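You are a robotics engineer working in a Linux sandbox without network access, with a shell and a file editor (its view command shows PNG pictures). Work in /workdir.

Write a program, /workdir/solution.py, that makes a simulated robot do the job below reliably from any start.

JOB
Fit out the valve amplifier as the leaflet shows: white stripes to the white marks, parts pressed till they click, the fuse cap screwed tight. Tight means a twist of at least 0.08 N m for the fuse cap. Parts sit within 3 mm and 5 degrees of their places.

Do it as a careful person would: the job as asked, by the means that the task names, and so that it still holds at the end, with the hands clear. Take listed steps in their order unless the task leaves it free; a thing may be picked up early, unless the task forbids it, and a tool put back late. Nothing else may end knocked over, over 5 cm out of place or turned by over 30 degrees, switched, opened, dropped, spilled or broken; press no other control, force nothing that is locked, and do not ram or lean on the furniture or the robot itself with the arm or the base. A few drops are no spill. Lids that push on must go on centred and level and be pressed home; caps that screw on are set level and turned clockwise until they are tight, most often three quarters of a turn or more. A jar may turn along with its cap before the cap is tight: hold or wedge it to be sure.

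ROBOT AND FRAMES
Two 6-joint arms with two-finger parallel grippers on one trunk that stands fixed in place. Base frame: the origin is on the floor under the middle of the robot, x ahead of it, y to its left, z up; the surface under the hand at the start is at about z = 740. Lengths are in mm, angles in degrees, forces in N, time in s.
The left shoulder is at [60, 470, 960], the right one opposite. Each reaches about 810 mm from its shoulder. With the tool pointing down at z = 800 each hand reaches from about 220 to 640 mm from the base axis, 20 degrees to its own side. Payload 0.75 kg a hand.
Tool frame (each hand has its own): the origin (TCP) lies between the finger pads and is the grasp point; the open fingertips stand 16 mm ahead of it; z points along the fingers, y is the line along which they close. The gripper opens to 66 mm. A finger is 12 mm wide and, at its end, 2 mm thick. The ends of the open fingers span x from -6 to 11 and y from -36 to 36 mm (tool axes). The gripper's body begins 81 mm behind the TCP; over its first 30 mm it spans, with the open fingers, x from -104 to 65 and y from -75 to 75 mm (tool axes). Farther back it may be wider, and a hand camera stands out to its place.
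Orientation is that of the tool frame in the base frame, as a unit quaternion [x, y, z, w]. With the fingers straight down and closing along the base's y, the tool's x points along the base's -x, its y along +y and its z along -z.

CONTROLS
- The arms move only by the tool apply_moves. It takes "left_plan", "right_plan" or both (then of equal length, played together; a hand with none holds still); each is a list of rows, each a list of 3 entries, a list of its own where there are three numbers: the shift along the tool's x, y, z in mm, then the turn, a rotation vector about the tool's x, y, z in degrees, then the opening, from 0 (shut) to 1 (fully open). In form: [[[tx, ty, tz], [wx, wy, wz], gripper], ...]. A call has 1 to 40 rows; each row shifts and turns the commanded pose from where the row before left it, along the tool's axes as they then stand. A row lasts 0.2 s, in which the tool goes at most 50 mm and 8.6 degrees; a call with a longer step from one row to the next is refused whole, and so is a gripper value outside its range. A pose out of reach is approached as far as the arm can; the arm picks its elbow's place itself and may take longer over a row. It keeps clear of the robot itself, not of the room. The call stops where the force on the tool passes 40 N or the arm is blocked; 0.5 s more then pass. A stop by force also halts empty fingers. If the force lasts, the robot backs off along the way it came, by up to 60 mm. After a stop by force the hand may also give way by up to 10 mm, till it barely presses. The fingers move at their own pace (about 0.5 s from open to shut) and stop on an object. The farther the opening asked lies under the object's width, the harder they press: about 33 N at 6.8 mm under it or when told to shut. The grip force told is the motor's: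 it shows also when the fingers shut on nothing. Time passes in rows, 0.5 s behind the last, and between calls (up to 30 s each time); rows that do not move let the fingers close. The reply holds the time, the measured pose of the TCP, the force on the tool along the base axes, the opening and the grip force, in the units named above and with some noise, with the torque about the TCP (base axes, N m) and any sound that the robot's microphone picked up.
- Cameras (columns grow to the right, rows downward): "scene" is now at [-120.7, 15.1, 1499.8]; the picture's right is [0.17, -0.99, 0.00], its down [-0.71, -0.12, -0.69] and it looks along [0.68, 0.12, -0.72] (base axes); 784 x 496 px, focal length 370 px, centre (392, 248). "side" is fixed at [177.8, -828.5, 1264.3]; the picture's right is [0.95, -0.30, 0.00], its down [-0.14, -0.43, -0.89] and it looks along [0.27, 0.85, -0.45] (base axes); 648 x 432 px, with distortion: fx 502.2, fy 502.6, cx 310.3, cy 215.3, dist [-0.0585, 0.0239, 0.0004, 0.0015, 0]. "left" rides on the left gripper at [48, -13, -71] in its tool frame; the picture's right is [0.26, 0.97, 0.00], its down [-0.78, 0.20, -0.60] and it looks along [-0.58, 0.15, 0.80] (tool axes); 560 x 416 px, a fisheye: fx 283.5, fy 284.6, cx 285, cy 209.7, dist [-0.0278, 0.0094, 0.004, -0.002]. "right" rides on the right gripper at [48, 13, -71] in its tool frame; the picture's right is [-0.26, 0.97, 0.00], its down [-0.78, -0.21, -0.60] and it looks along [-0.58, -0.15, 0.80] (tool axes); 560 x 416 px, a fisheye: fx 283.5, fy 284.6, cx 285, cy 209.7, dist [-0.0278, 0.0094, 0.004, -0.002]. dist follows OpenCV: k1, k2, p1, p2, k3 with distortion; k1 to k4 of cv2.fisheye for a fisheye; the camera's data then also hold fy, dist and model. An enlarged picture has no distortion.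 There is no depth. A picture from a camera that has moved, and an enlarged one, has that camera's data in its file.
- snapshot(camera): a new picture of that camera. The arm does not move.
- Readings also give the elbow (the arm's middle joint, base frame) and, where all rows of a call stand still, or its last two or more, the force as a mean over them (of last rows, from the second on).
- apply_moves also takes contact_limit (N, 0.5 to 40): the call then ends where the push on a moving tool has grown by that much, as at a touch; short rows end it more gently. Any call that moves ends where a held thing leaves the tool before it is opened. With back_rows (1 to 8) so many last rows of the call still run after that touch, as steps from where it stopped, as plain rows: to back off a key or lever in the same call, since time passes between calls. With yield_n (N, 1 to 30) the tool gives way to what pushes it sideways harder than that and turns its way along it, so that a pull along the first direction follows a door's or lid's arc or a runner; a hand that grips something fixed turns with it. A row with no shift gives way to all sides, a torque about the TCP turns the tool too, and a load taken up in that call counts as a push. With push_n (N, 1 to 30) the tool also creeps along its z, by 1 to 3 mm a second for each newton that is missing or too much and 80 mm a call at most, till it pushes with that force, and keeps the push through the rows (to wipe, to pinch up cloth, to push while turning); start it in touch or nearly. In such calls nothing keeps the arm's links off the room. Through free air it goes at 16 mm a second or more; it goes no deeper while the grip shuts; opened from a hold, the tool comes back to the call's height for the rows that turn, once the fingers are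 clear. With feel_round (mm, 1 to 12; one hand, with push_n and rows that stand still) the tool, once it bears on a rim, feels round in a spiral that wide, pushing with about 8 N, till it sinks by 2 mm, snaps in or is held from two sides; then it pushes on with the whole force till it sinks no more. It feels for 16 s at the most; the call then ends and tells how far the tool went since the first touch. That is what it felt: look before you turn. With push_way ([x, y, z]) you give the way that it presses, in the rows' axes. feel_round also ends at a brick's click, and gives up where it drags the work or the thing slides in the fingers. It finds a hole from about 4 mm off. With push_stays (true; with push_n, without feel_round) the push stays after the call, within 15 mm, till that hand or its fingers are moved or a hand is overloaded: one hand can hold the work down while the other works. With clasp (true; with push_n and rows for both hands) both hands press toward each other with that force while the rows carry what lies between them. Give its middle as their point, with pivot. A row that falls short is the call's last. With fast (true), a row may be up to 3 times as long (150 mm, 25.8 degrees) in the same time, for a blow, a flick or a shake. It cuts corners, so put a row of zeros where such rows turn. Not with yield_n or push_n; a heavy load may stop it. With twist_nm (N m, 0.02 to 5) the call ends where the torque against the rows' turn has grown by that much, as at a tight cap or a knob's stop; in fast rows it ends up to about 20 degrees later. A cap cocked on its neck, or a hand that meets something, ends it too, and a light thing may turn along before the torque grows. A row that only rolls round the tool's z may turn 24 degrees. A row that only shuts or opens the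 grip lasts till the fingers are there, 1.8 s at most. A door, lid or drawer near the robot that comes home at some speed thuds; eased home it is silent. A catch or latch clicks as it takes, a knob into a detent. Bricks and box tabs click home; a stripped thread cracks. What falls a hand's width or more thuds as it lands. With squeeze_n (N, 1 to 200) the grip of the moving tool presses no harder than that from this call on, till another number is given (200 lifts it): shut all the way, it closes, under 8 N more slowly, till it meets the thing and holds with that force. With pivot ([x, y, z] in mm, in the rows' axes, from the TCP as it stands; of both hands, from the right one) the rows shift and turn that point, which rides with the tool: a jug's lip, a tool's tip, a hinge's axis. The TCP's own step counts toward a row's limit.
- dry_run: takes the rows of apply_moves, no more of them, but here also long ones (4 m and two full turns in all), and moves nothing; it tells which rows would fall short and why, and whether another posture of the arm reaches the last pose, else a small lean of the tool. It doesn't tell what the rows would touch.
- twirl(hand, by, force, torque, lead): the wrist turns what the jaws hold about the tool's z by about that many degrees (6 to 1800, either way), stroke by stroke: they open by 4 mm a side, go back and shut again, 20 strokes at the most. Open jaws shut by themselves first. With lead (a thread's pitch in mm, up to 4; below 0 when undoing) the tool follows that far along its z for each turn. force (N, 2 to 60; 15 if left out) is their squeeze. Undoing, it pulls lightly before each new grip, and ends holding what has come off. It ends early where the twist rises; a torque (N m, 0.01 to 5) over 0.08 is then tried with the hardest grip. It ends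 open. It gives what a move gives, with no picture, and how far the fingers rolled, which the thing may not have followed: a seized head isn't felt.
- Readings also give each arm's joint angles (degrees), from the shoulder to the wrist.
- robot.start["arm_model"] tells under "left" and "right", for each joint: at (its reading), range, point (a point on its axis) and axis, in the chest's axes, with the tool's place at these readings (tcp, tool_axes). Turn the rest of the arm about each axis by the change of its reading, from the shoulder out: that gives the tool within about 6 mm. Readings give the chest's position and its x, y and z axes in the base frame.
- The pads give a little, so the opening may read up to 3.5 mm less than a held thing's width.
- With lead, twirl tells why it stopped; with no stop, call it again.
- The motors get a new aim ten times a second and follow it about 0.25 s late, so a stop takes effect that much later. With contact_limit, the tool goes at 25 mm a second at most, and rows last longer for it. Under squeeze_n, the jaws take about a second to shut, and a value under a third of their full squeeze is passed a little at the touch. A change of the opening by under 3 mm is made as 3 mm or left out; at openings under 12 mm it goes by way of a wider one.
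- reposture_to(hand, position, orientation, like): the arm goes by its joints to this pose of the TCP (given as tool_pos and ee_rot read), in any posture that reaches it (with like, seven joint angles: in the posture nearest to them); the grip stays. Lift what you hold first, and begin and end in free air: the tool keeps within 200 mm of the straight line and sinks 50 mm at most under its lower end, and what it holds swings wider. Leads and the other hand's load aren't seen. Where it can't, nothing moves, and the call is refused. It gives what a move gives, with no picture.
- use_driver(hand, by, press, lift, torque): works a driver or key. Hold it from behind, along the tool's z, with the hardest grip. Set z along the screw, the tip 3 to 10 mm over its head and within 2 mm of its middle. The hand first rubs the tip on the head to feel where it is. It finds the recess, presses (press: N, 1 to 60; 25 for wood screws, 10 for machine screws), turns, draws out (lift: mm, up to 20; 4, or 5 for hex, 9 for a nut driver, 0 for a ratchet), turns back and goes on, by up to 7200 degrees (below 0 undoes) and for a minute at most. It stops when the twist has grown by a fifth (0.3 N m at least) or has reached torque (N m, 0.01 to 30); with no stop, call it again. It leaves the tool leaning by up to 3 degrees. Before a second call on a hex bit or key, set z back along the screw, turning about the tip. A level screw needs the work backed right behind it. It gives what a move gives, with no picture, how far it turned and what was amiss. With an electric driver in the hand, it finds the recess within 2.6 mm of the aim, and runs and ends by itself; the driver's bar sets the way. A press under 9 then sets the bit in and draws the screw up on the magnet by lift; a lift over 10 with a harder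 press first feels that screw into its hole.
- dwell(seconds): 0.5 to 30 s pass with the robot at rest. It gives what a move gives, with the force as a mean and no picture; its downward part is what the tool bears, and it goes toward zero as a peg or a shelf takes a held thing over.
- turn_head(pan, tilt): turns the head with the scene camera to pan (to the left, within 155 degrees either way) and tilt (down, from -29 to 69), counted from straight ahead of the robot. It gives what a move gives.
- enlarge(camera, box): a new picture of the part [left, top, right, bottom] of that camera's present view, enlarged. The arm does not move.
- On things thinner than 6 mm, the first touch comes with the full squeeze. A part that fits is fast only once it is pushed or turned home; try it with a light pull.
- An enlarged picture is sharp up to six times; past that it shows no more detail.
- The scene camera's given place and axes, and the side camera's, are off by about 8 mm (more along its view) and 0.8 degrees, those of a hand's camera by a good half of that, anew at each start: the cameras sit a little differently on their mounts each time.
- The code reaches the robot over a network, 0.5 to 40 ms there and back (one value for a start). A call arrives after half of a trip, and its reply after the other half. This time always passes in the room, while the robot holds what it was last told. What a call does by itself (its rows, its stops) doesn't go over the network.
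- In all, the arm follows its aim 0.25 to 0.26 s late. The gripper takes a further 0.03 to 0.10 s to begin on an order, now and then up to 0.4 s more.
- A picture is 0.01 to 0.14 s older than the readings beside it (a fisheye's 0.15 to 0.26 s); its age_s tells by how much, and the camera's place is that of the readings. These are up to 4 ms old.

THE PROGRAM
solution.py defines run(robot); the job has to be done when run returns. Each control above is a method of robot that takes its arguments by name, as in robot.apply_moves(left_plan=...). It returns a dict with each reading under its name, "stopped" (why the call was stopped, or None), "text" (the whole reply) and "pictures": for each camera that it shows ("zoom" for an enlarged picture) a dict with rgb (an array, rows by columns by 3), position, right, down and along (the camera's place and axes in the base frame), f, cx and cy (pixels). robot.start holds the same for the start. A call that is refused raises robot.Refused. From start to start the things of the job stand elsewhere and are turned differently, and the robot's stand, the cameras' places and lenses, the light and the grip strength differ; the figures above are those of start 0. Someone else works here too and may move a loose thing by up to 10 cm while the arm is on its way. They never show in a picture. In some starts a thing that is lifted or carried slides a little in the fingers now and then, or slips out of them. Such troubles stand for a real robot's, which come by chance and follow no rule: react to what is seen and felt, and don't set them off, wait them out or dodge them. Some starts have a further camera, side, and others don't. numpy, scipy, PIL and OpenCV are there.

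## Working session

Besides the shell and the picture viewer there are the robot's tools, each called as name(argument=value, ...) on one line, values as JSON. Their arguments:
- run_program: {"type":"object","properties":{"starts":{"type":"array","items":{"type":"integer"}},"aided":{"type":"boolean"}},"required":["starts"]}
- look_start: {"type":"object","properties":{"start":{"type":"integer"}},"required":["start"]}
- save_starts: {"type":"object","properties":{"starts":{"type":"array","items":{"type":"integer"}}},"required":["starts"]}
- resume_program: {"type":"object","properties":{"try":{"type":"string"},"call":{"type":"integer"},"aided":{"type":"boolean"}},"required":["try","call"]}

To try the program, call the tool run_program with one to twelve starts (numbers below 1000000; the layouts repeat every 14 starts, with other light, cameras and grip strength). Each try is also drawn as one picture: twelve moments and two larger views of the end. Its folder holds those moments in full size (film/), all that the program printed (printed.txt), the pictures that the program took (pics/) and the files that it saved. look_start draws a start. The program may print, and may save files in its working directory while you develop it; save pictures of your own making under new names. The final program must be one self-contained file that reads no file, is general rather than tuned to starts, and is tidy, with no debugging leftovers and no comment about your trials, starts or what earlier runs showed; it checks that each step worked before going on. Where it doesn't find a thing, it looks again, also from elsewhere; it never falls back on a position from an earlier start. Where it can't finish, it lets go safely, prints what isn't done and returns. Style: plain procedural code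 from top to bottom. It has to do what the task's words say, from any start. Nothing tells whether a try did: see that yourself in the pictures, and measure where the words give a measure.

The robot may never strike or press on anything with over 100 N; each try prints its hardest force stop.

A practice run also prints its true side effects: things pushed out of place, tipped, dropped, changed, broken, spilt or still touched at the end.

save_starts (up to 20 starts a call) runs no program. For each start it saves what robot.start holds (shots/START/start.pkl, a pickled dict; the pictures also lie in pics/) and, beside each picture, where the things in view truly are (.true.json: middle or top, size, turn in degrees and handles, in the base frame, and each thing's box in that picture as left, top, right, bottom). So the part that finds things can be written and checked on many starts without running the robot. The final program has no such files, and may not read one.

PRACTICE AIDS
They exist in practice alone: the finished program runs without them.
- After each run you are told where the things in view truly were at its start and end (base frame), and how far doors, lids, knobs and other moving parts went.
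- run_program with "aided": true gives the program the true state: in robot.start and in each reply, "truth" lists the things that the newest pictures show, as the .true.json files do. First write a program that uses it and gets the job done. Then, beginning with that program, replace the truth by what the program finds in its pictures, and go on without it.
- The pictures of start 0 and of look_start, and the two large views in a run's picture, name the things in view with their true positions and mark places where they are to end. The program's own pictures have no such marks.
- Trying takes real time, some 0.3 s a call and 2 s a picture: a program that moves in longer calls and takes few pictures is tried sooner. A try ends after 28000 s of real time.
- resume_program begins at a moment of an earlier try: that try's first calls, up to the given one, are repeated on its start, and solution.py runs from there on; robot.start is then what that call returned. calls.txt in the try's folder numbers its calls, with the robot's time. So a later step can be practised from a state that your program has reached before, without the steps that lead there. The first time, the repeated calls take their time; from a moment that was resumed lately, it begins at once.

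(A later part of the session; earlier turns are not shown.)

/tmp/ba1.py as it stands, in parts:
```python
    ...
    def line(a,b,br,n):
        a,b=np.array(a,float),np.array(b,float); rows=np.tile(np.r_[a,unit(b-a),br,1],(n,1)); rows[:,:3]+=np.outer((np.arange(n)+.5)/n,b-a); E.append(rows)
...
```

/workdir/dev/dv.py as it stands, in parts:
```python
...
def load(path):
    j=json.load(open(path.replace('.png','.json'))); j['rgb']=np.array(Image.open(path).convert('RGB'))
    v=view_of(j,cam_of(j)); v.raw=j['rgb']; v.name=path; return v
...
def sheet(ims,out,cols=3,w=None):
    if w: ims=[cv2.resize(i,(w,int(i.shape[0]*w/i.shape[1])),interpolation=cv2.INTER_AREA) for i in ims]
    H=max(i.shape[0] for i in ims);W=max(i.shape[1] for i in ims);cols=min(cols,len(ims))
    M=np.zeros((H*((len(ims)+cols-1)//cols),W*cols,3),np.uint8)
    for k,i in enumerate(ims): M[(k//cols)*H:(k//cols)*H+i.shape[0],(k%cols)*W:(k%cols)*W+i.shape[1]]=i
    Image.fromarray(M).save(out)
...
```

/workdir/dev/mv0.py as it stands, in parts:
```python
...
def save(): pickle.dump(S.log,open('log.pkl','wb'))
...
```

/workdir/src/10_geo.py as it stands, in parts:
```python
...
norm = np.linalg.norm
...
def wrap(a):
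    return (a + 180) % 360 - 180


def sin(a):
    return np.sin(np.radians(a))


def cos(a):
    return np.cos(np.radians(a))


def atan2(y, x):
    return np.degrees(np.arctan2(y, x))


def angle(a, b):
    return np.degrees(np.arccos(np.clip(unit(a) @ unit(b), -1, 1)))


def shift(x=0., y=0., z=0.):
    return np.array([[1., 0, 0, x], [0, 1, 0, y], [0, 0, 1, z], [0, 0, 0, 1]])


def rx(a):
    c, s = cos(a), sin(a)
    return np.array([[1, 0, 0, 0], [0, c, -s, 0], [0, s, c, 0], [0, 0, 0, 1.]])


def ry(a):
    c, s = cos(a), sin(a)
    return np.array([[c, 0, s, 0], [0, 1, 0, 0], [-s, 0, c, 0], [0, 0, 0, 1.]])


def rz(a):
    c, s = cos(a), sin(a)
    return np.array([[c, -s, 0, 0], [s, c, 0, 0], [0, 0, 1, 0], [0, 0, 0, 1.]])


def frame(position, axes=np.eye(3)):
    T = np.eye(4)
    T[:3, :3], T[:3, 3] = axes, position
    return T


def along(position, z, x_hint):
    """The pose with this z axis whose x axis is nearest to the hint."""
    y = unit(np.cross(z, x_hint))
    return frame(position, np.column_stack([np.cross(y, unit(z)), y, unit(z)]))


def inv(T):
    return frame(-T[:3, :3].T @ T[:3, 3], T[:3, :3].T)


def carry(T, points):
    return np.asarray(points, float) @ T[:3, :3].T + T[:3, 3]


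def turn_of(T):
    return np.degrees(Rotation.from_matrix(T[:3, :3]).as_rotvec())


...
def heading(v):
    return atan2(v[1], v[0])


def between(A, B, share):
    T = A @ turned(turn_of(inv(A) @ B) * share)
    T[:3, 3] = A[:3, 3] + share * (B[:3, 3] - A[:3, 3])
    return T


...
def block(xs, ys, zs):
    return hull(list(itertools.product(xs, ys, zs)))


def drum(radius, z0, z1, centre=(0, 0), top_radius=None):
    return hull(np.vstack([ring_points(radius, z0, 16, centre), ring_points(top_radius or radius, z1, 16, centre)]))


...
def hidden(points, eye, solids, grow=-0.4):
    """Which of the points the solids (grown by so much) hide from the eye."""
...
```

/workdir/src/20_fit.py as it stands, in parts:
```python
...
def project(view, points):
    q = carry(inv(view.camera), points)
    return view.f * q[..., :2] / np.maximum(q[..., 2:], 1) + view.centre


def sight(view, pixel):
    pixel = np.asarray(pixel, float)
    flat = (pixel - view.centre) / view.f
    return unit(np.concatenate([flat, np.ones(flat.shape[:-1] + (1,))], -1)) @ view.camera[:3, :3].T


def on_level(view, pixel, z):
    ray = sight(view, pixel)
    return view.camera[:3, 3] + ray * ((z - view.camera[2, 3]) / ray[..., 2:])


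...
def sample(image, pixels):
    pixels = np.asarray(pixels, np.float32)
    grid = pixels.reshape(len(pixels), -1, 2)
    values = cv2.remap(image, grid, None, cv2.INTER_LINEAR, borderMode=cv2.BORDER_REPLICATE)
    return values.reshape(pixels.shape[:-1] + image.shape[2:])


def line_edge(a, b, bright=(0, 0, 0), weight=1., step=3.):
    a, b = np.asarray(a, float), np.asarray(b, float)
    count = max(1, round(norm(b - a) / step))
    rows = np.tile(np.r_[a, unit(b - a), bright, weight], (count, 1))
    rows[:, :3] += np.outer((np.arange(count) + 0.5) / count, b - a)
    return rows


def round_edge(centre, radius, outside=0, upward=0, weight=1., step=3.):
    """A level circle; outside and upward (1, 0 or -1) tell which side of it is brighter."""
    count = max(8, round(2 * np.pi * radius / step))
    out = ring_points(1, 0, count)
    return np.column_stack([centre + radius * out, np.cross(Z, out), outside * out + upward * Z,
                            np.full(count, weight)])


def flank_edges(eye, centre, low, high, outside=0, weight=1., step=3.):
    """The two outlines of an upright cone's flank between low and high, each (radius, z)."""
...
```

View /workdir/view/a.png

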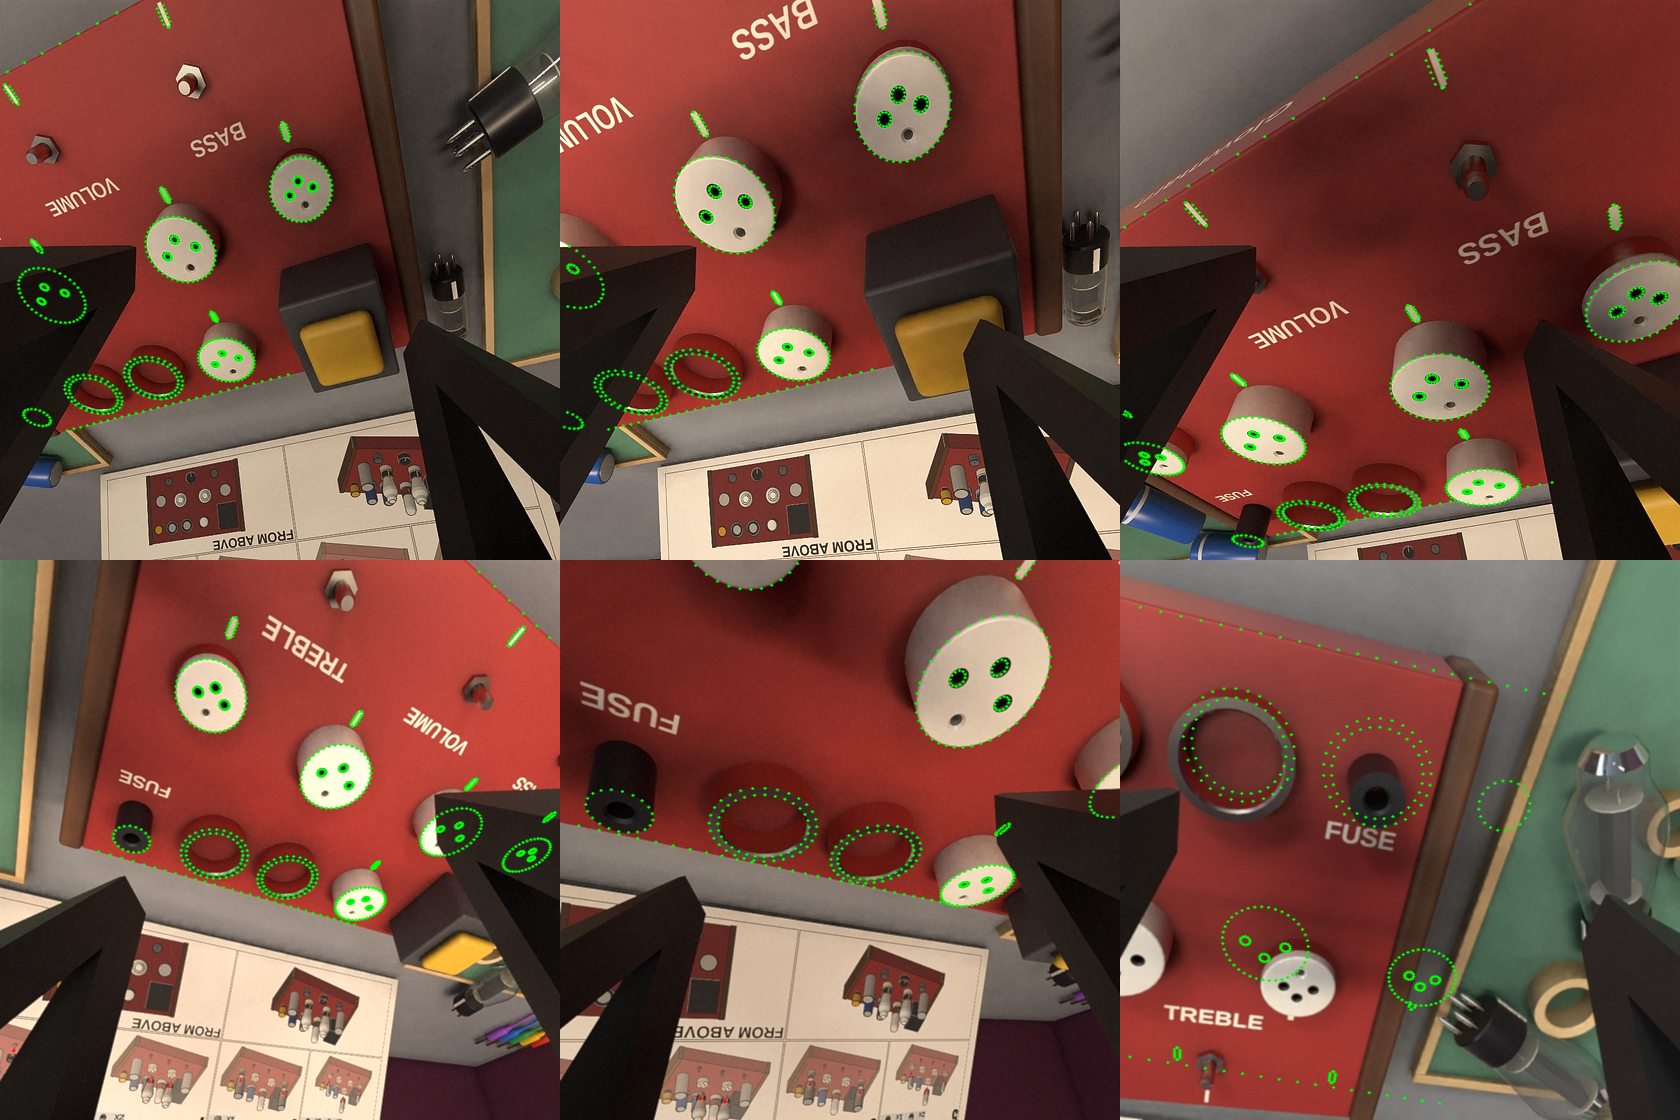

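```bash
cd /workdir; cat runs/003_start0/pics/01[0134]_*.json; echo; cat > src/30_models.py <<'EOF'

# ---------------------------------------------------------------------------------------------
# The chassis. Its frame: the middle of the red deck, x to the right and y to the back as the
# leaflet shows it, z up.
# ---------------------------------------------------------------------------------------------
SOCKETS = [(-105, -18, 14, 12.7, 5.3), (105, -18, 14, 12.7, 5.3), (-40, -12, 17, 17, 7.5),
           (40, -12, 17, 17, 7.5), (-30, 60, 17, 17, 7.5)]        # x, y, radius, height, pin circle
EOF
cat > /tmp/ba2.py <<'EOF'
for f in ('src/10_geo.py','src/20_fit.py','dev/dv.py'): exec(open(f).read())
from scipy.optimize import least_squares
sets,poses,par=pickle.load(open('/tmp/ba1.pkl','rb'))
views=[load(s[0]) for s in sets]
poses=[T@shift(0,.6,0) for T in poses]
def rect(v,T,z,s=4,x0=-160,x1=160,y0=-110,y1=110):
    xs,ys=np.meshgrid(np.arange(x0,x1,1/s),np.arange(y1,y0,-1/s)); P=np.stack([xs,ys,0*xs+z],-1)
    return sample(v.raw,project(v,carry(T,P)))
ims=[]
for i,z in ((0,0),(3,0),(6,0),(8,0)):
    im=rect(views[i],poses[i],z,s=2.5).copy()
    for x in range(-150,160,10): cv2.line(im,(int((x+160)*2.5),0),(int((x+160)*2.5),6 if x%50 else 550),(0,255,255),1)
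    for y in range(-100,110,10): cv2.line(im,(0,int((110-y)*2.5)),(6 if y%50 else 800,int((110-y)*2.5)),(0,255,255),1)
    ims.append(im)
sheet(ims,'view/a.png',2)
def tri(obs):
    A=np.zeros((3,3));b=np.zeros(3)
    for i,px in obs:
        Ti=inv(poses[i]); d=Ti[:3,:3]@sight(views[i],np.array(px)-.5); o=carry(Ti,views[i].camera[:3,3]); M=np.eye(3)-np.outer(d,d); A+=M;b+=M@o
    return np.linalg.solve(A,b)
print('shaft1',tri([(0,(185,87)),(2,(356,186)),(6,(226,240))]))
print('shaft3',tri([(3,(347,43)),(5,(287,250)),(6,(531,247))]))
print('yellow',tri([(0,(342,346)),(1,(949-560,348)),(6,(193,22))]))
print('blk FR top',tri([(0,(279,303)),(1,(868-560,277)),(6,(241,74))]))
print('blk FL top',tri([(0,(379,283)),(1,(1013-560,240)),(6,(141,72))]))
print('blk FR bot',tri([(0,(279,268)),(1,(866-560,236)),(6,(238,124))]))
print('blk BR top',tri([(0,(316,392)),(1,(911-560,401))]))
for name,i,px,y in (('bottom FL',6,(100,854-496),-98),('bottom FR',6,(660,869-496),-98),('cheek top FL',6,(68,797-496),-100),('cheek topin FL',6,(92,797-496),-100),('cheek bot',6,(78,857-496),-100)):
    Ti=inv(poses[i]); d=Ti[:3,:3]@sight(views[i],np.array(px)-.5); o=carry(Ti,views[i].camera[:3,3]); print(name,o+d*(y-o[1])/d[1])
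EOF
python3 /tmp/ba2.py
```

```text
{"position": [493.4, 144.7, 1023.2], "right": [-0.251, 0.968, -0.0078], "down": [0.7735, 0.2055, 0.5995], "along": [0.5819, 0.1444, -0.8003], "f": 283.5, "cx": 285.0, "cy": 209.7, "fy": 284.6, "dist": [-0.0278, 0.0094, 0.004, -0.002], "model": "fisheye", "age_s": 0.184}{"position": [493.4, 144.7, 1023.2], "right": [-0.251, 0.968, -0.0081], "down": [0.7733, 0.2056, 0.5998], "along": [0.5822, 0.1443, -0.8001], "f": 675.6, "cx": 295.3, "cy": 426.0, "age_s": 0.214}{"position": [493.5, 144.7, 1022.9], "right": [-0.2511, 0.968, -0.0084], "down": [0.773, 0.2058, 0.6001], "along": [0.5825, 0.1442, -0.7999], "f": 283.5, "cx": 285.0, "cy": 209.7, "fy": 284.6, "dist": [-0.0278, 0.0094, 0.004, -0.002], "model": "fisheye", "age_s": 0.195}{"position": [493.5, 144.7, 1023.0], "right": [-0.2511, 0.968, -0.0085], "down": [0.7729, 0.2058, 0.6001], "along": [0.5826, 0.1442, -0.7999], "f": 675.6, "cx": 295.3, "cy": 426.0, "age_s": 0.192}
shaft1 [-75.71 -70.68  16.29]
shaft3 [ 74.83 -69.89  15.42]
yellow [-103.78   47.56   49.43]
blk FR top [-79.22  23.6   32.79]
blk FL top [-128.86   21.14   39.64]
blk FR bot [-79.92  19.8    3.86]
blk BR top [-81.14  80.06  41.43]
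bottom FL [-140.9   -98.    -44.58]
bottom FR [140.85 -98.   -45.56]
cheek top FL [-150.78 -100.      3.39]
cheek topin FL [-138.96 -100.      3.84]
cheek bot [-151.78 -100.    -44.82]
```

View /workdir/view/a.png

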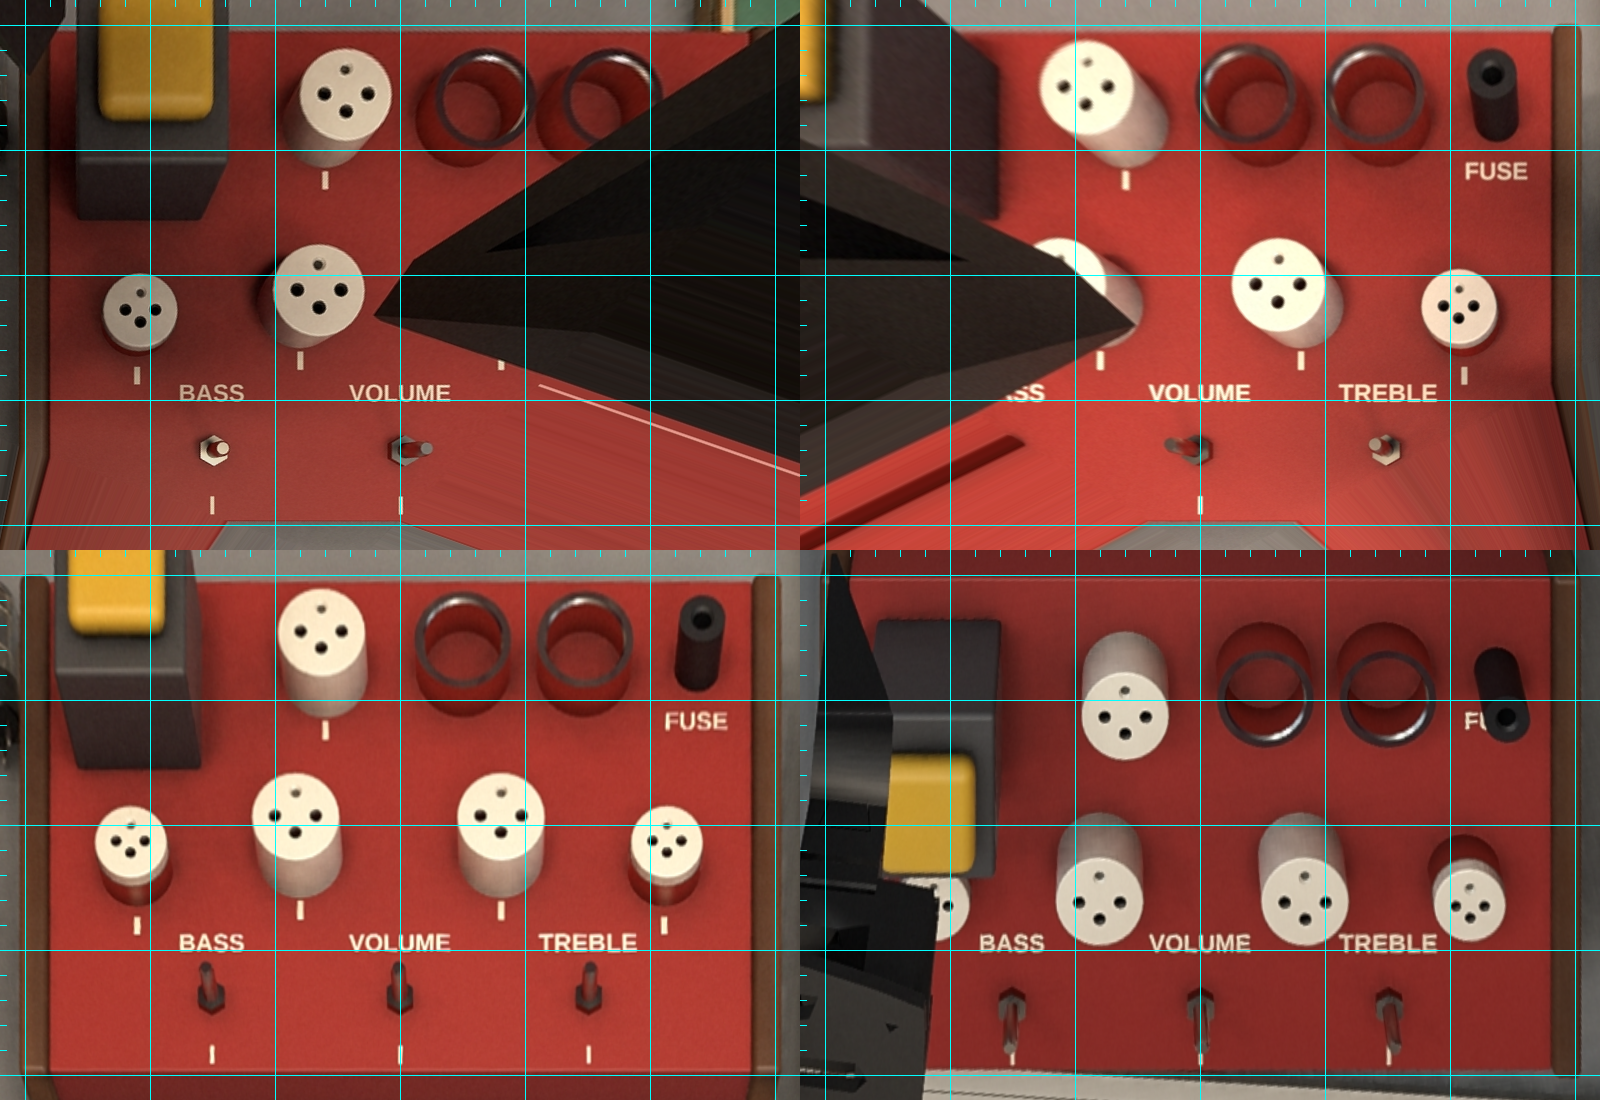

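```bash
cd /workdir; cat > /tmp/ba3.py <<'EOF'
for f in ('src/10_geo.py','src/20_fit.py','dev/dv.py'): exec(open(f).read())
sets,poses,par=pickle.load(open('/tmp/ba1.pkl','rb'))
views=[load(s[0]) for s in sets]
poses=[T@shift(0,.6,0)@np.diag([1.002,1.002,1,1]) for T in poses]
def rect(v,T,z,s,x0,x1,y0,y1):
    xs,ys=np.meshgrid(np.arange(x0,x1,1/s),np.arange(y1,y0,-1/s)); P=np.stack([xs,ys,0*xs+z],-1)
    return sample(v.raw,project(v,carry(T,P)))
ims=[]
for i,x0,y0 in ((2,-100,-54),(2,-25,-54),(5,50,-54),(4,95,34)):
    s=14; im=rect(views[i],poses[i],0,s,x0,x0+50,y0,y0+14).copy()
    g=im[...,1].astype(float); m=g>(np.percentile(g,30)+np.percentile(g,97))/2
    rows=np.where(m.mean(1)>.1)[0]; print('y',y0+14-rows[0]/s,y0+14-rows[-1]/s)
    col=m[rows[0]+8:rows[-1]-20].mean(0)>.93; e=np.where(np.diff(col.astype(int)))[0]; print((x0+(e+.5)/s).round(1))
    for x in range(0,50,5): cv2.putText(im,str(x0+x),(x*s,12),0,.4,(0,255,255)); cv2.line(im,(x*s,14),(x*s,24),(0,255,255))
    ims.append(im)
for i,x,y,z in ((1,-105,-18,12.7),(4,40,-12,17)):
    im=rect(views[i],poses[i],z,14,x-18,x+18,y-11,y+13).copy(); cv2.line(im,(252,0),(252,400),(0,255,0)); cv2.line(im,(0,182),(500,182),(0,255,0)); ims.append(im)
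sheet(ims,'view/a.png',2)
# parts: rectify about the lying axis
def side(path,z,a,b,s=7):
    v=load(path); A,B=on_level(v,a,z),on_level(v,b,z); print(path,'len',norm(B-A), 'dist',norm(A-v.camera[:3,3]))
EOF
python3 /tmp/ba3.py
```

```text
y -43.642857142857146 -50.14285714285714
[-88.  -86.7 -83.6 -83.3 -79.4 -79.2 -77.5 -77.3]
y -43.642857142857146 -50.214285714285715
[-13.  -12.5  -8.7  -8.1  -6.2  -5.   -0.5   0.8   3.8   5.2   6.4   7.7  11.8  13.1  14.4  15.8]
y -43.357142857142854 -50.35714285714286
[57.4 59.  61.8 63.3 66.2 66.6 69.  70.5 75.5 77.  80.1 80.6 82.8 84.2 88.8 90.2]
y 45.0 38.35714285714286
[106.  107.5 111.8 113.2 116.2 117.5 125.1 126.5]
```

View /workdir/view/a.png

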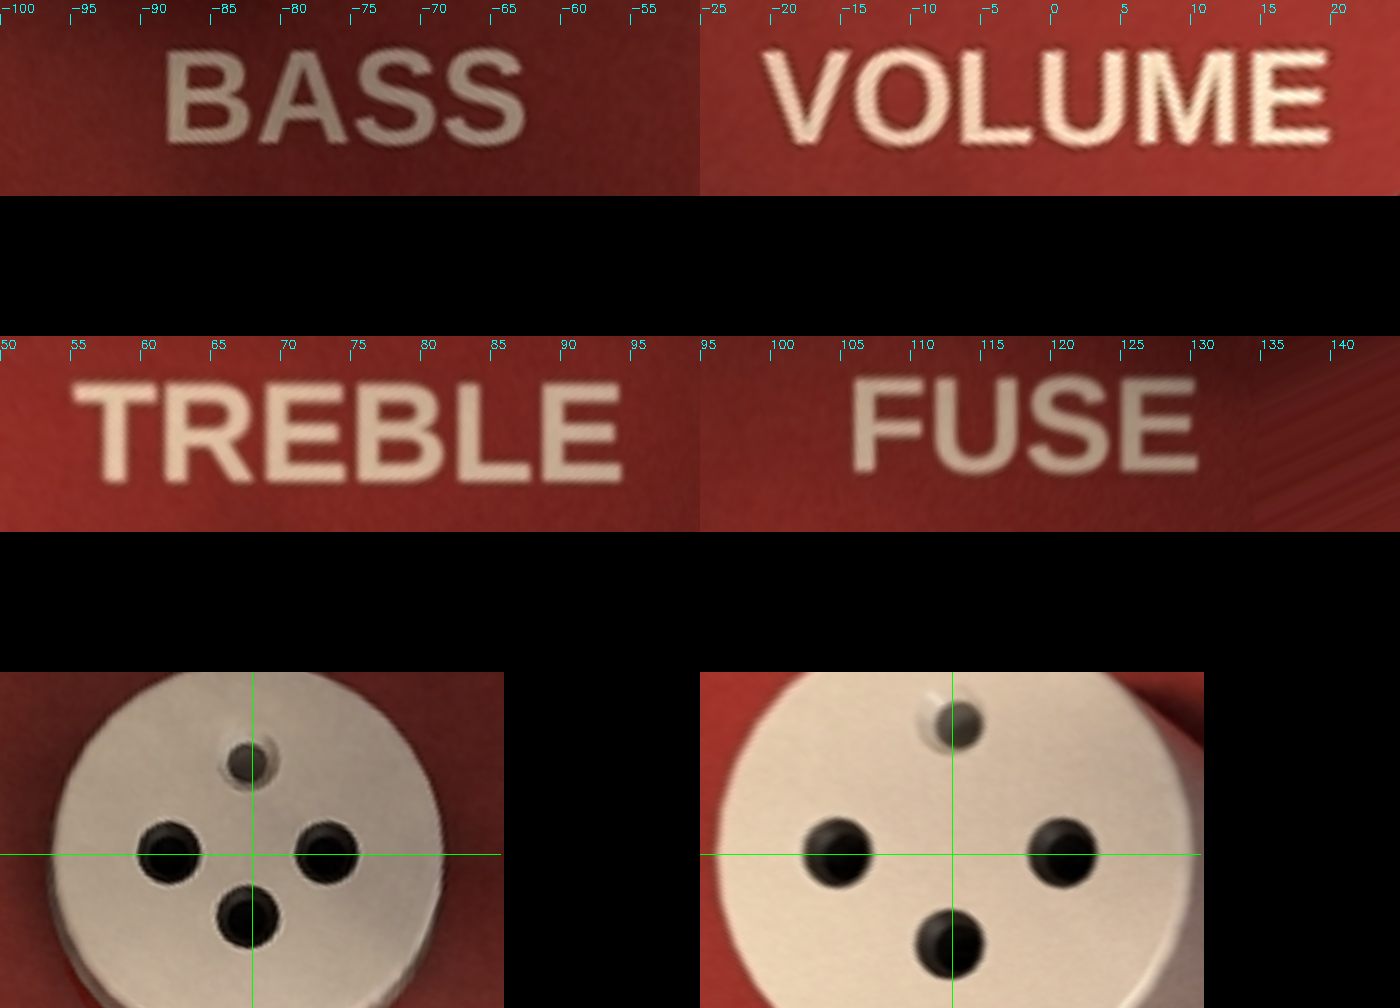

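```bash
cd /workdir; cat > /tmp/pm.py <<'EOF'
for f in ('src/10_geo.py','src/20_fit.py','dev/dv.py'): exec(open(f).read())
D='runs/006_start9/pics/'
def side(name,a,b,za,zb,L,s=7):
    v=load(D+name+'_zoom.png'); A,B=on_level(v,a,za),on_level(v,b,zb); eye=v.camera[:3,3]
    k=L/norm(B-A); print(name,k); A,B=eye+(A-eye)*k,eye+(B-eye)*k
    T=along(A,B-A,eye-A); print(carry(inv(T),eye))
    zs,ys=np.meshgrid(np.arange(-22,108,1/s),np.arange(-26,26,1/s)); P=np.stack([0*zs,ys,zs],-1)
    im=np.clip(sample(v.raw,project(v,carry(T,P))).astype(float)*1.5,0,255).astype(np.uint8)
    for z in range(-20,110,5):
        cv2.line(im,((z+22)*s,0),((z+22)*s,10),(255,255,0)); 
        if z%10==0: cv2.putText(im,str(z),((z+22)*s-8,22),0,.4,(255,255,0))
    for y in range(-25,26,5):
        cv2.line(im,(0,(y+26)*s),(10,(y+26)*s),(255,255,0)); cv2.putText(im,str(y),(12,(y+26)*s+4),0,.35,(255,255,0))
    return im
ims=[side('003',(230,153),(316,486),763,772,100),side('006',(810,430)-np.array([560,0]),(883-560,92),763,762,80),side('010',(403,297),(79,299),758.5,758,56)]
ims+=[side('019',(661-560,1468-1120),(1007-560,1385-1120),758,758,76)]
v=load('runs/003_start0/pics/019_zoom.png'); 
D='runs/003_start0/pics/'; ims+=[side('019',(322,201),(121,177),763,763,60)]
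sheet(ims,'view/a.png',2)
EOF
python3 /tmp/pm.py; python3 -c "
from PIL import Image
a=Image.open('/workdir/runs/004_start12/pics/035_zoom.png').crop((390,290,740,450)).resize((1050,480),Image.LANCZOS); a.save('/workdir/view/b.png')"
```

```text
003 0.9779358331237281
[175.07   0.    17.65]
006 1.0293419425313781
[160.08   0.    68.01]
010 0.9949318910935926
[158.89  -0.    22.53]
019 0.9969682821349645
[157.8    0.    43.15]
019 0.9833264555182796
[214.53  -0.    16.92]
```

View /workdir/view/a.png

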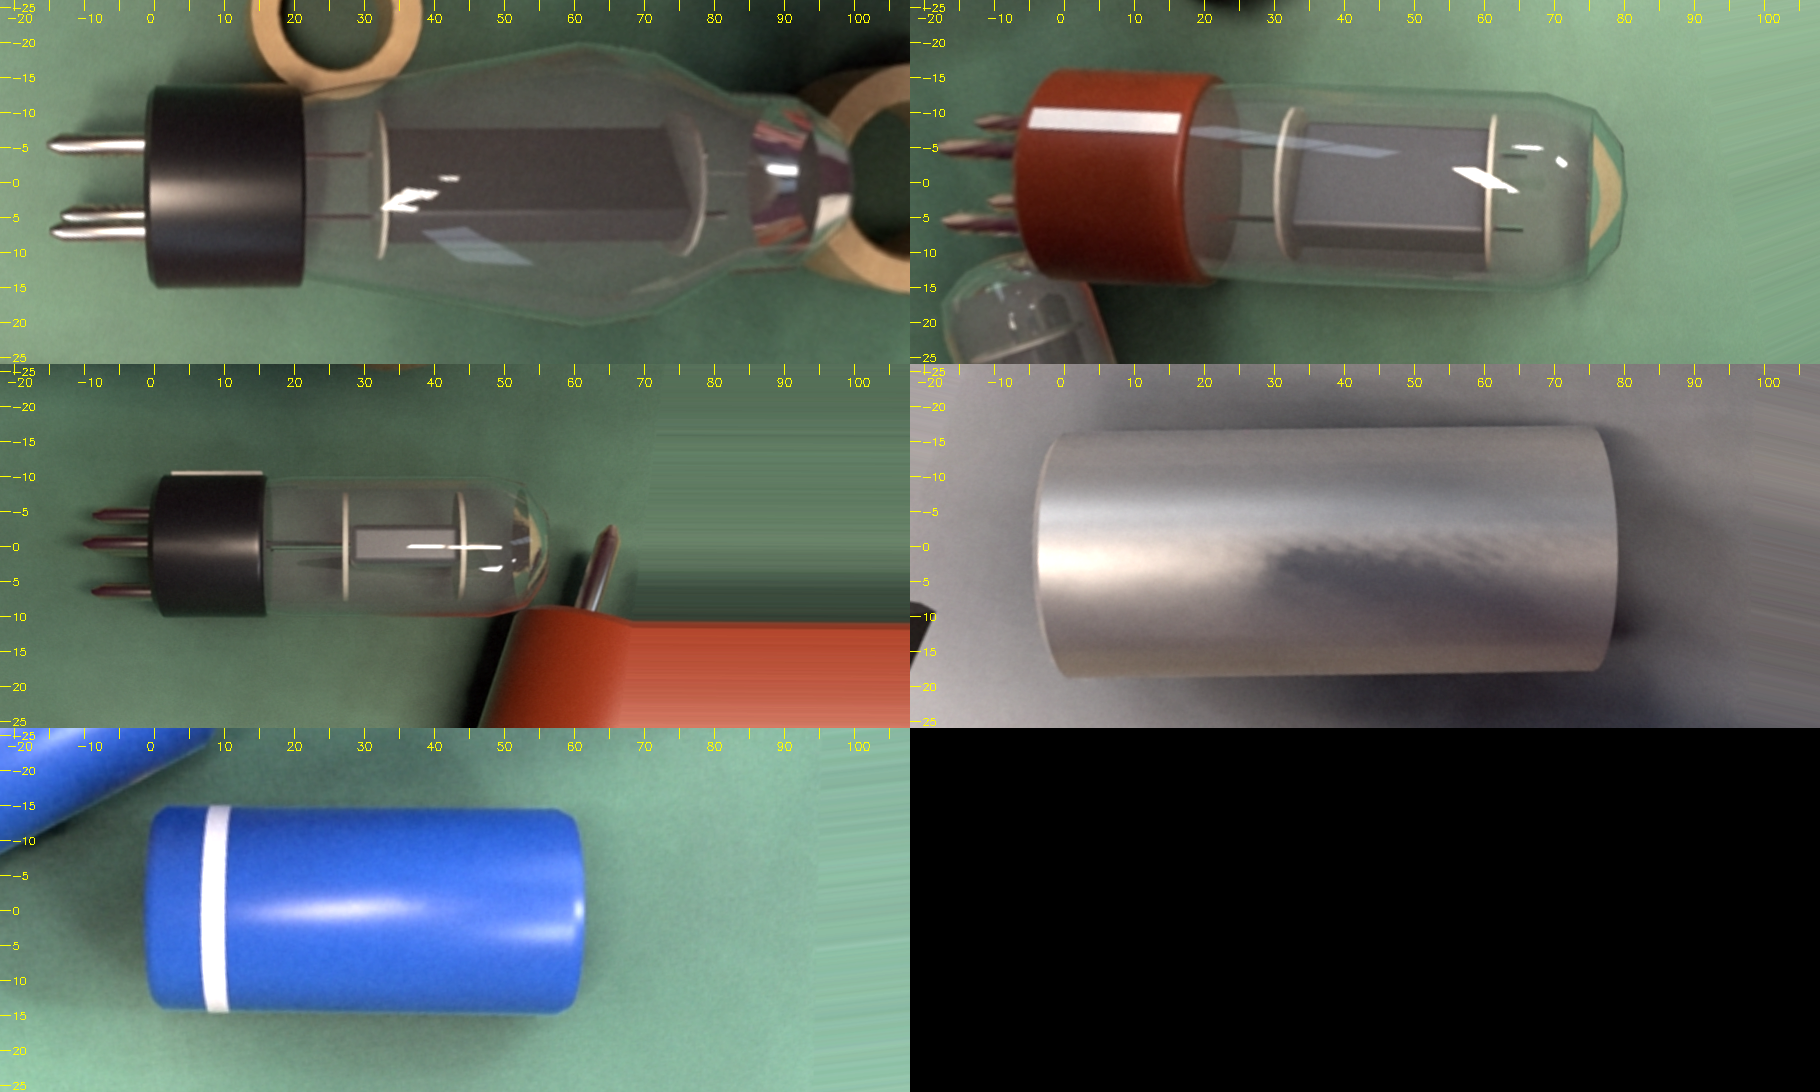

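View /workdir/view/b.png

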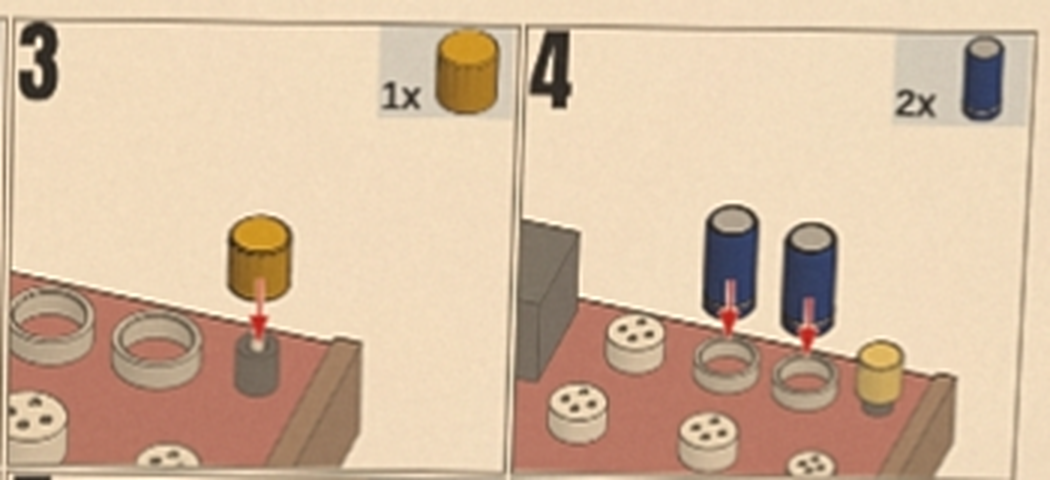

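```bash
cd /workdir; cat > src/30_models.py <<'EOF'

# ---------------------------------------------------------------------------------------------
# The chassis. Its frame: the middle of the red deck, x to the right and y to the back as the
# leaflet shows it, z up.
# ---------------------------------------------------------------------------------------------
TABLE, MAT, DECK = 740., 748., 785.
LARGE_PINS = np.array([(0, -6.5), (8, 0), (-8, 0), (0, 9.5)])
SMALL_PINS = 0.7 * LARGE_PINS
SOCKETS = [(-105, -18, 14, 12.7, SMALL_PINS), (105, -18, 14, 12.7, SMALL_PINS), (-40, -12, 17, 17, LARGE_PINS),
           (40, -12, 17, 17, LARGE_PINS), (-30, 60, 17, 17, LARGE_PINS)]     # x, y, radius, height, holes
CLAMPS = [(25, 62), (73, 62)]
SHAFTS = [(-75, -70), (0, -70), (75, -70)]
FUSE_HOLDER = (118, 62)
TRANSFORMER = (-105, 52)
LETTERS = [(-46.9, [-87.35, -5.6, 0.15, 4.5, 7.05, 12.45, 15.1, 58.2, 62.55, 69.75, 76.25, 83.5, 89.5],
            [(-87, -84), (-72, -70), (-66, -64), (-12, -9), (15, 19), (56, 66), (70, 79), (89, 94)],
            [(-87, -84), (-72, -70), (-66, -64), (-12, -9), (-6, -2), (15, 19), (70, 79), (83, 94)]),
           (41.7, [106.75, 112.5, 116.85, 125.8], [(106, 111), (125, 130)], [(113, 116), (125, 130)])]
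CHASSIS_SOLIDS = ([block((-140, 140), (-98, 98), (-45, 0)), block((-130, -80), (22, 82), (0, 40)),
                   block((-123, -87), (30, 74), (40, 52)), drum(9, 0, 20, FUSE_HOLDER)]
                  + [block((s * 140, s * 152), (-100, 100), (-45, 4)) for s in (-1, 1)]
                  + [drum(r, 0, h, (x, y)) for x, y, r, h, _ in SOCKETS]
                  + [drum(3.2, 0, 16, c) for c in SHAFTS] + [drum(19, 0, 12, c) for c in CLAMPS])


def deck_edges():
    rows = []
    for x, y, radius, height, holes in SOCKETS:
        rows.append(round_edge((x, y, height), radius, -1))
        rows += [round_edge((x + a, y + b, height), 1.6 + radius / 20, 1, weight=0.6) for a, b in holes[:3]]
    marks = [(x, y - 22, 1.3) for x, y, *_ in SOCKETS] + [(x, y - 22, 0.85) for x, y in SHAFTS]
    for x, y, half in marks:
        for s in (-1, 1):
            rows.append(line_edge((x + s * half, y - 3, 0), (x + s * half, y + 3, 0), -s * X, 1.5, 1.5))
            rows.append(line_edge((x - 0.4, y + s * 3.6, 0), (x + 0.4, y + s * 3.6, 0), -s * Y, 1.5, 0.4))
    for y, stems, tops, bottoms in LETTERS:
        rows += [line_edge((x + s * 0.72, y - 1.5, 0), (x + s * 0.72, y + 2.5, 0), -s * X, 0.5, 2)
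                 for x in stems for s in (-1, 1)]
        rows += [line_edge((a, y + s * 3.35, 0), (b, y + s * 3.35, 0), -s * Y, 1, 2)
                 for s, spans in ((1, tops), (-1, bottoms)) for a, b in spans]
    rows += [round_edge((x, y, 12), radius, weight=0.6) for x, y in CLAMPS for radius in (16.1, 18.9)]
    rows += [round_edge((x, y, 16), 2.2, weight=0.5) for x, y in SHAFTS]
    for s in (-1, 1):
        rows.append(line_edge((-138, s * 97.8, -0.2), (138, s * 97.8, -0.2), weight=0.5, step=5))
        rows.append(line_edge((s * 139.9, -95, 0), (s * 139.9, 95, 0), -s * X, 0.4, 5))
        rows.append(line_edge((-105 + s * 25.1, 24, 0), (-105 + s * 25.1, 80, 0), s * X, 0.7))
        rows.append(line_edge((-128, 52 + s * 30.1, 0), (-82, 52 + s * 30.1, 0), s * Y, 0.7))
    return np.vstack(rows)


DECK_EDGES = deck_edges()


def chassis_outline(eye):
    rows = [DECK_EDGES, round_edge((*FUSE_HOLDER, 20), 8.9, weight=0.6, step=2),
            round_edge((*FUSE_HOLDER, 0), 9.05, 1, step=2), flank_edges(eye, FUSE_HOLDER, (9, 1), (9, 19), 1, step=2)]
    rows += [flank_edges(eye, (x, y), (r, 3), (r, h), -1, 0.6) for x, y, r, h, _ in SOCKETS[2:]]
    rows = np.vstack(rows)
    return rows[~hidden(rows[:, :3], eye, CHASSIS_SOLIDS[:-2])]

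EOF
cat > src/15_arm.py <<'EOF'

# ---------------------------------------------------------------------------------------------
# The arms: waist, shoulder, elbow, forearm roll, wrist pitch, wrist roll
# ---------------------------------------------------------------------------------------------
HANDS = ("left", "right")
OTHER = {"left": "right", "right": "left"}
SIDE = {"left": -1, "right": 1}
SHOULDER = {"left": np.array([60., 470, 960]), "right": np.array([60., -470, 960])}
UPPER_ARM, ELBOW_OFFSET, FOREARM, WRIST = 305.85, 11.23, 300., 199.7
LOWEST = np.array([-175., -104, 2, -175, -105, -175])
HIGHEST = np.array([175., 70, 178, 175, 126, 175])
OPENING = 66.
DOWN = ry(180)


def links(hand, q):
    """The frames of the six joints (each turns about its z, y, y, x, y, x) and of the tool."""
    s = SIDE[hand]
    waist = shift(*SHOULDER[hand]) @ rz(s * q[0])
    upper = waist @ ry(q[1] + ELBOW_OFFSET)
    fore = upper @ shift(z=UPPER_ARM) @ ry(q[2] - ELBOW_OFFSET - 90)
    rolled = fore @ shift(FOREARM) @ rx(s * q[3])
    pitched = rolled @ ry(q[4])
    last = pitched @ rx(s * q[5])
    return [waist, upper, fore, rolled, pitched, last, last @ shift(WRIST) @ ry(90)]


def forward(hand, q):
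    return links(hand, q)[-1]


def postures(hand, T, slack=4.):
    """The joint angles that reach T with the arm so many millimetres short of straight."""
    s = SIDE[hand]
    wrist = T[:3, 3] - WRIST * T[:3, 2] - SHOULDER[hand]
    far = norm(wrist)
    if not 130 < far < UPPER_ARM + FOREARM - slack:
        return []
    bend = np.degrees(np.arccos((far ** 2 - UPPER_ARM ** 2 - FOREARM ** 2) / (2 * UPPER_ARM * FOREARM)))
    rise = np.degrees(np.arcsin(wrist[2] / far)) + atan2(FOREARM * sin(bend), UPPER_ARM + FOREARM * cos(bend))
    M = (rz(heading(wrist)) @ ry(bend - rise)).T[:3, :3] @ T[:3, :3] @ ry(-90)[:3, :3]
    roll, pitch, spin = atan2(M[1, 0], -M[2, 0]), angle(M[:, 0], X), atan2(M[0, 1], M[0, 2])
    found = [np.array([s * heading(wrist), 90 - rise - ELBOW_OFFSET, bend + ELBOW_OFFSET,
                       wrap(s * roll + flip), pitch * cos(flip), wrap(s * spin + flip)]) for flip in (0, 180)]
    return [q for q in found if (q > LOWEST + slack).all() and (q < HIGHEST - slack).all()]


def inverse(hand, T, near, slack=1.):
    return min(postures(hand, T, slack), key=lambda q: np.abs(q - near).max(), default=None)

EOF
cat > dev/mv1.py <<'EOF'
import pickle,time,os
np.set_printoptions(precision=2, suppress=True, linewidth=200)
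class S: log=[]
def init(robot):
    S.robot=robot; S.r=robot.start
    S.grip={h:min(1,robot.start[h+'_gripper_width']/66) for h in HANDS}
    S.cmd={h:rpose(h) for h in HANDS}
def rpose(h,r=None):
    r=r or S.r
    return frame(r[h+'_tool_pos'], Rotation.from_quat(r[h+'_ee_rot']).as_matrix())
def joints(h,r=None):
    r=r or S.r
    return np.delete(np.array(r[h+'_joint angles'],float),2)
def tool(h,p,tilt=0,roll=0,az=None,side=0):
    if az is None: az=heading(np.array(p)-SHOULDER[h])
    return shift(*p)@rz(az)@ry(-tilt)@rx(side)@DOWN@rz(roll)
def rows_for(poses,g):
    return [[(inv(a)@b)[:3,3].tolist(),turn_of(inv(a)@b).tolist(),float(g)] for a,b in zip(poses,poses[1:])]
def clean(r): return {k:v for k,v in r.items() if k!='pictures'}
def go(h,T,g=None,step=40,turn=8,hold=0,say=True,joint=False,**kw):
    A=S.cmd[h]
    if g is not None: S.grip[h]=g
    q1=inverse(h,T,joints(h))
    if q1 is None: print('UNREACHABLE',h,T[:3,3]); return
    n=int(max(1,np.ceil(norm(T[:3,3]-A[:3,3])/step),np.ceil(norm(turn_of(inv(A)@T))/turn)))
    poses=[between(A,T,i/n) for i in range(n+1)]
    if joint:
        q0=inverse(h,A,joints(h))
        while 1:
            poses=[forward(h,q0+(q1-q0)*i/n) for i in range(n+1)]; rows=rows_for(poses,1)
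            if max(norm(r[0]) for r in rows)<step and max(norm(r[1]) for r in rows)<turn: break
            n+=1
    rows=rows_for(poses+[T]*hold,S.grip[h])
    while rows:
        S.r=S.robot.apply_moves(**{h+'_plan':rows[:40]},**kw); rows=rows[40:]
    S.cmd[h]=T
    S.log.append(('go',h,T,clean(S.r)))
    if say: report(h)
    return S.r
def report(h,tag=''):
    T=S.cmd[h]; M=rpose(h)
    print(tag,h,T[:3,3],'err',M[:3,3]-T[:3,3],'dq',joints(h)-inverse(h,T,joints(h)),'F',S.r[h+'_wrist_force'],'w',S.r[h+'_gripper_width'],'t',S.r['time'],S.r['stopped'] or '')
def snap(cam,box=None,note=None):
    r=S.robot.snapshot(camera=cam) if box is None else S.robot.enlarge(camera=cam,box=[int(b) for b in box])
    pic=r['pictures'][cam if box is None else 'zoom']
    S.log.append(('pic',cam,box,pic,clean(r),clean(S.r),note))
    return pic
def save(): pickle.dump(S.log,open('log.pkl','wb'))
EOF
cat > dev/e5.py <<'EOF'
def run(robot):
    init(robot)
    rng=np.random.default_rng(1)
    t0=time.time()
    for h in HANDS: go(h,tool(h,[300,-SIDE[h]*420,1050]),say=False)
    robot.turn_head(pan=3,tilt=48); snap('scene',[290,170,494,300])
    for h in HANDS:
        n=0
        while n<14:
            target=np.array([rng.uniform(500,600),50-SIDE[h]*rng.uniform(0,80),785])
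            T=tool(h,target,rng.uniform(0,60),rng.uniform(-160,160),None,rng.uniform(-30,30))
            T=T@shift(10,0,-rng.uniform(120,220))
            qs=[q for q in postures(h,T,8) if abs(q[3])<100 and q[4]>15]
            if not qs or T[2,3]<890 or T[0,3]>600: continue
            go(h,T,joint=True,hold=3,say=False); snap(h,[100,10,460,370]); n+=1
        go(h,tool(h,[300,-SIDE[h]*420,1050]),joint=True,say=False)
    print('real',time.time()-t0, S.r['time'])
    save()
EOF
cat src/10_geo.py src/15_arm.py dev/mv1.py dev/e5.py > solution.py
```

```text
(no output)
```

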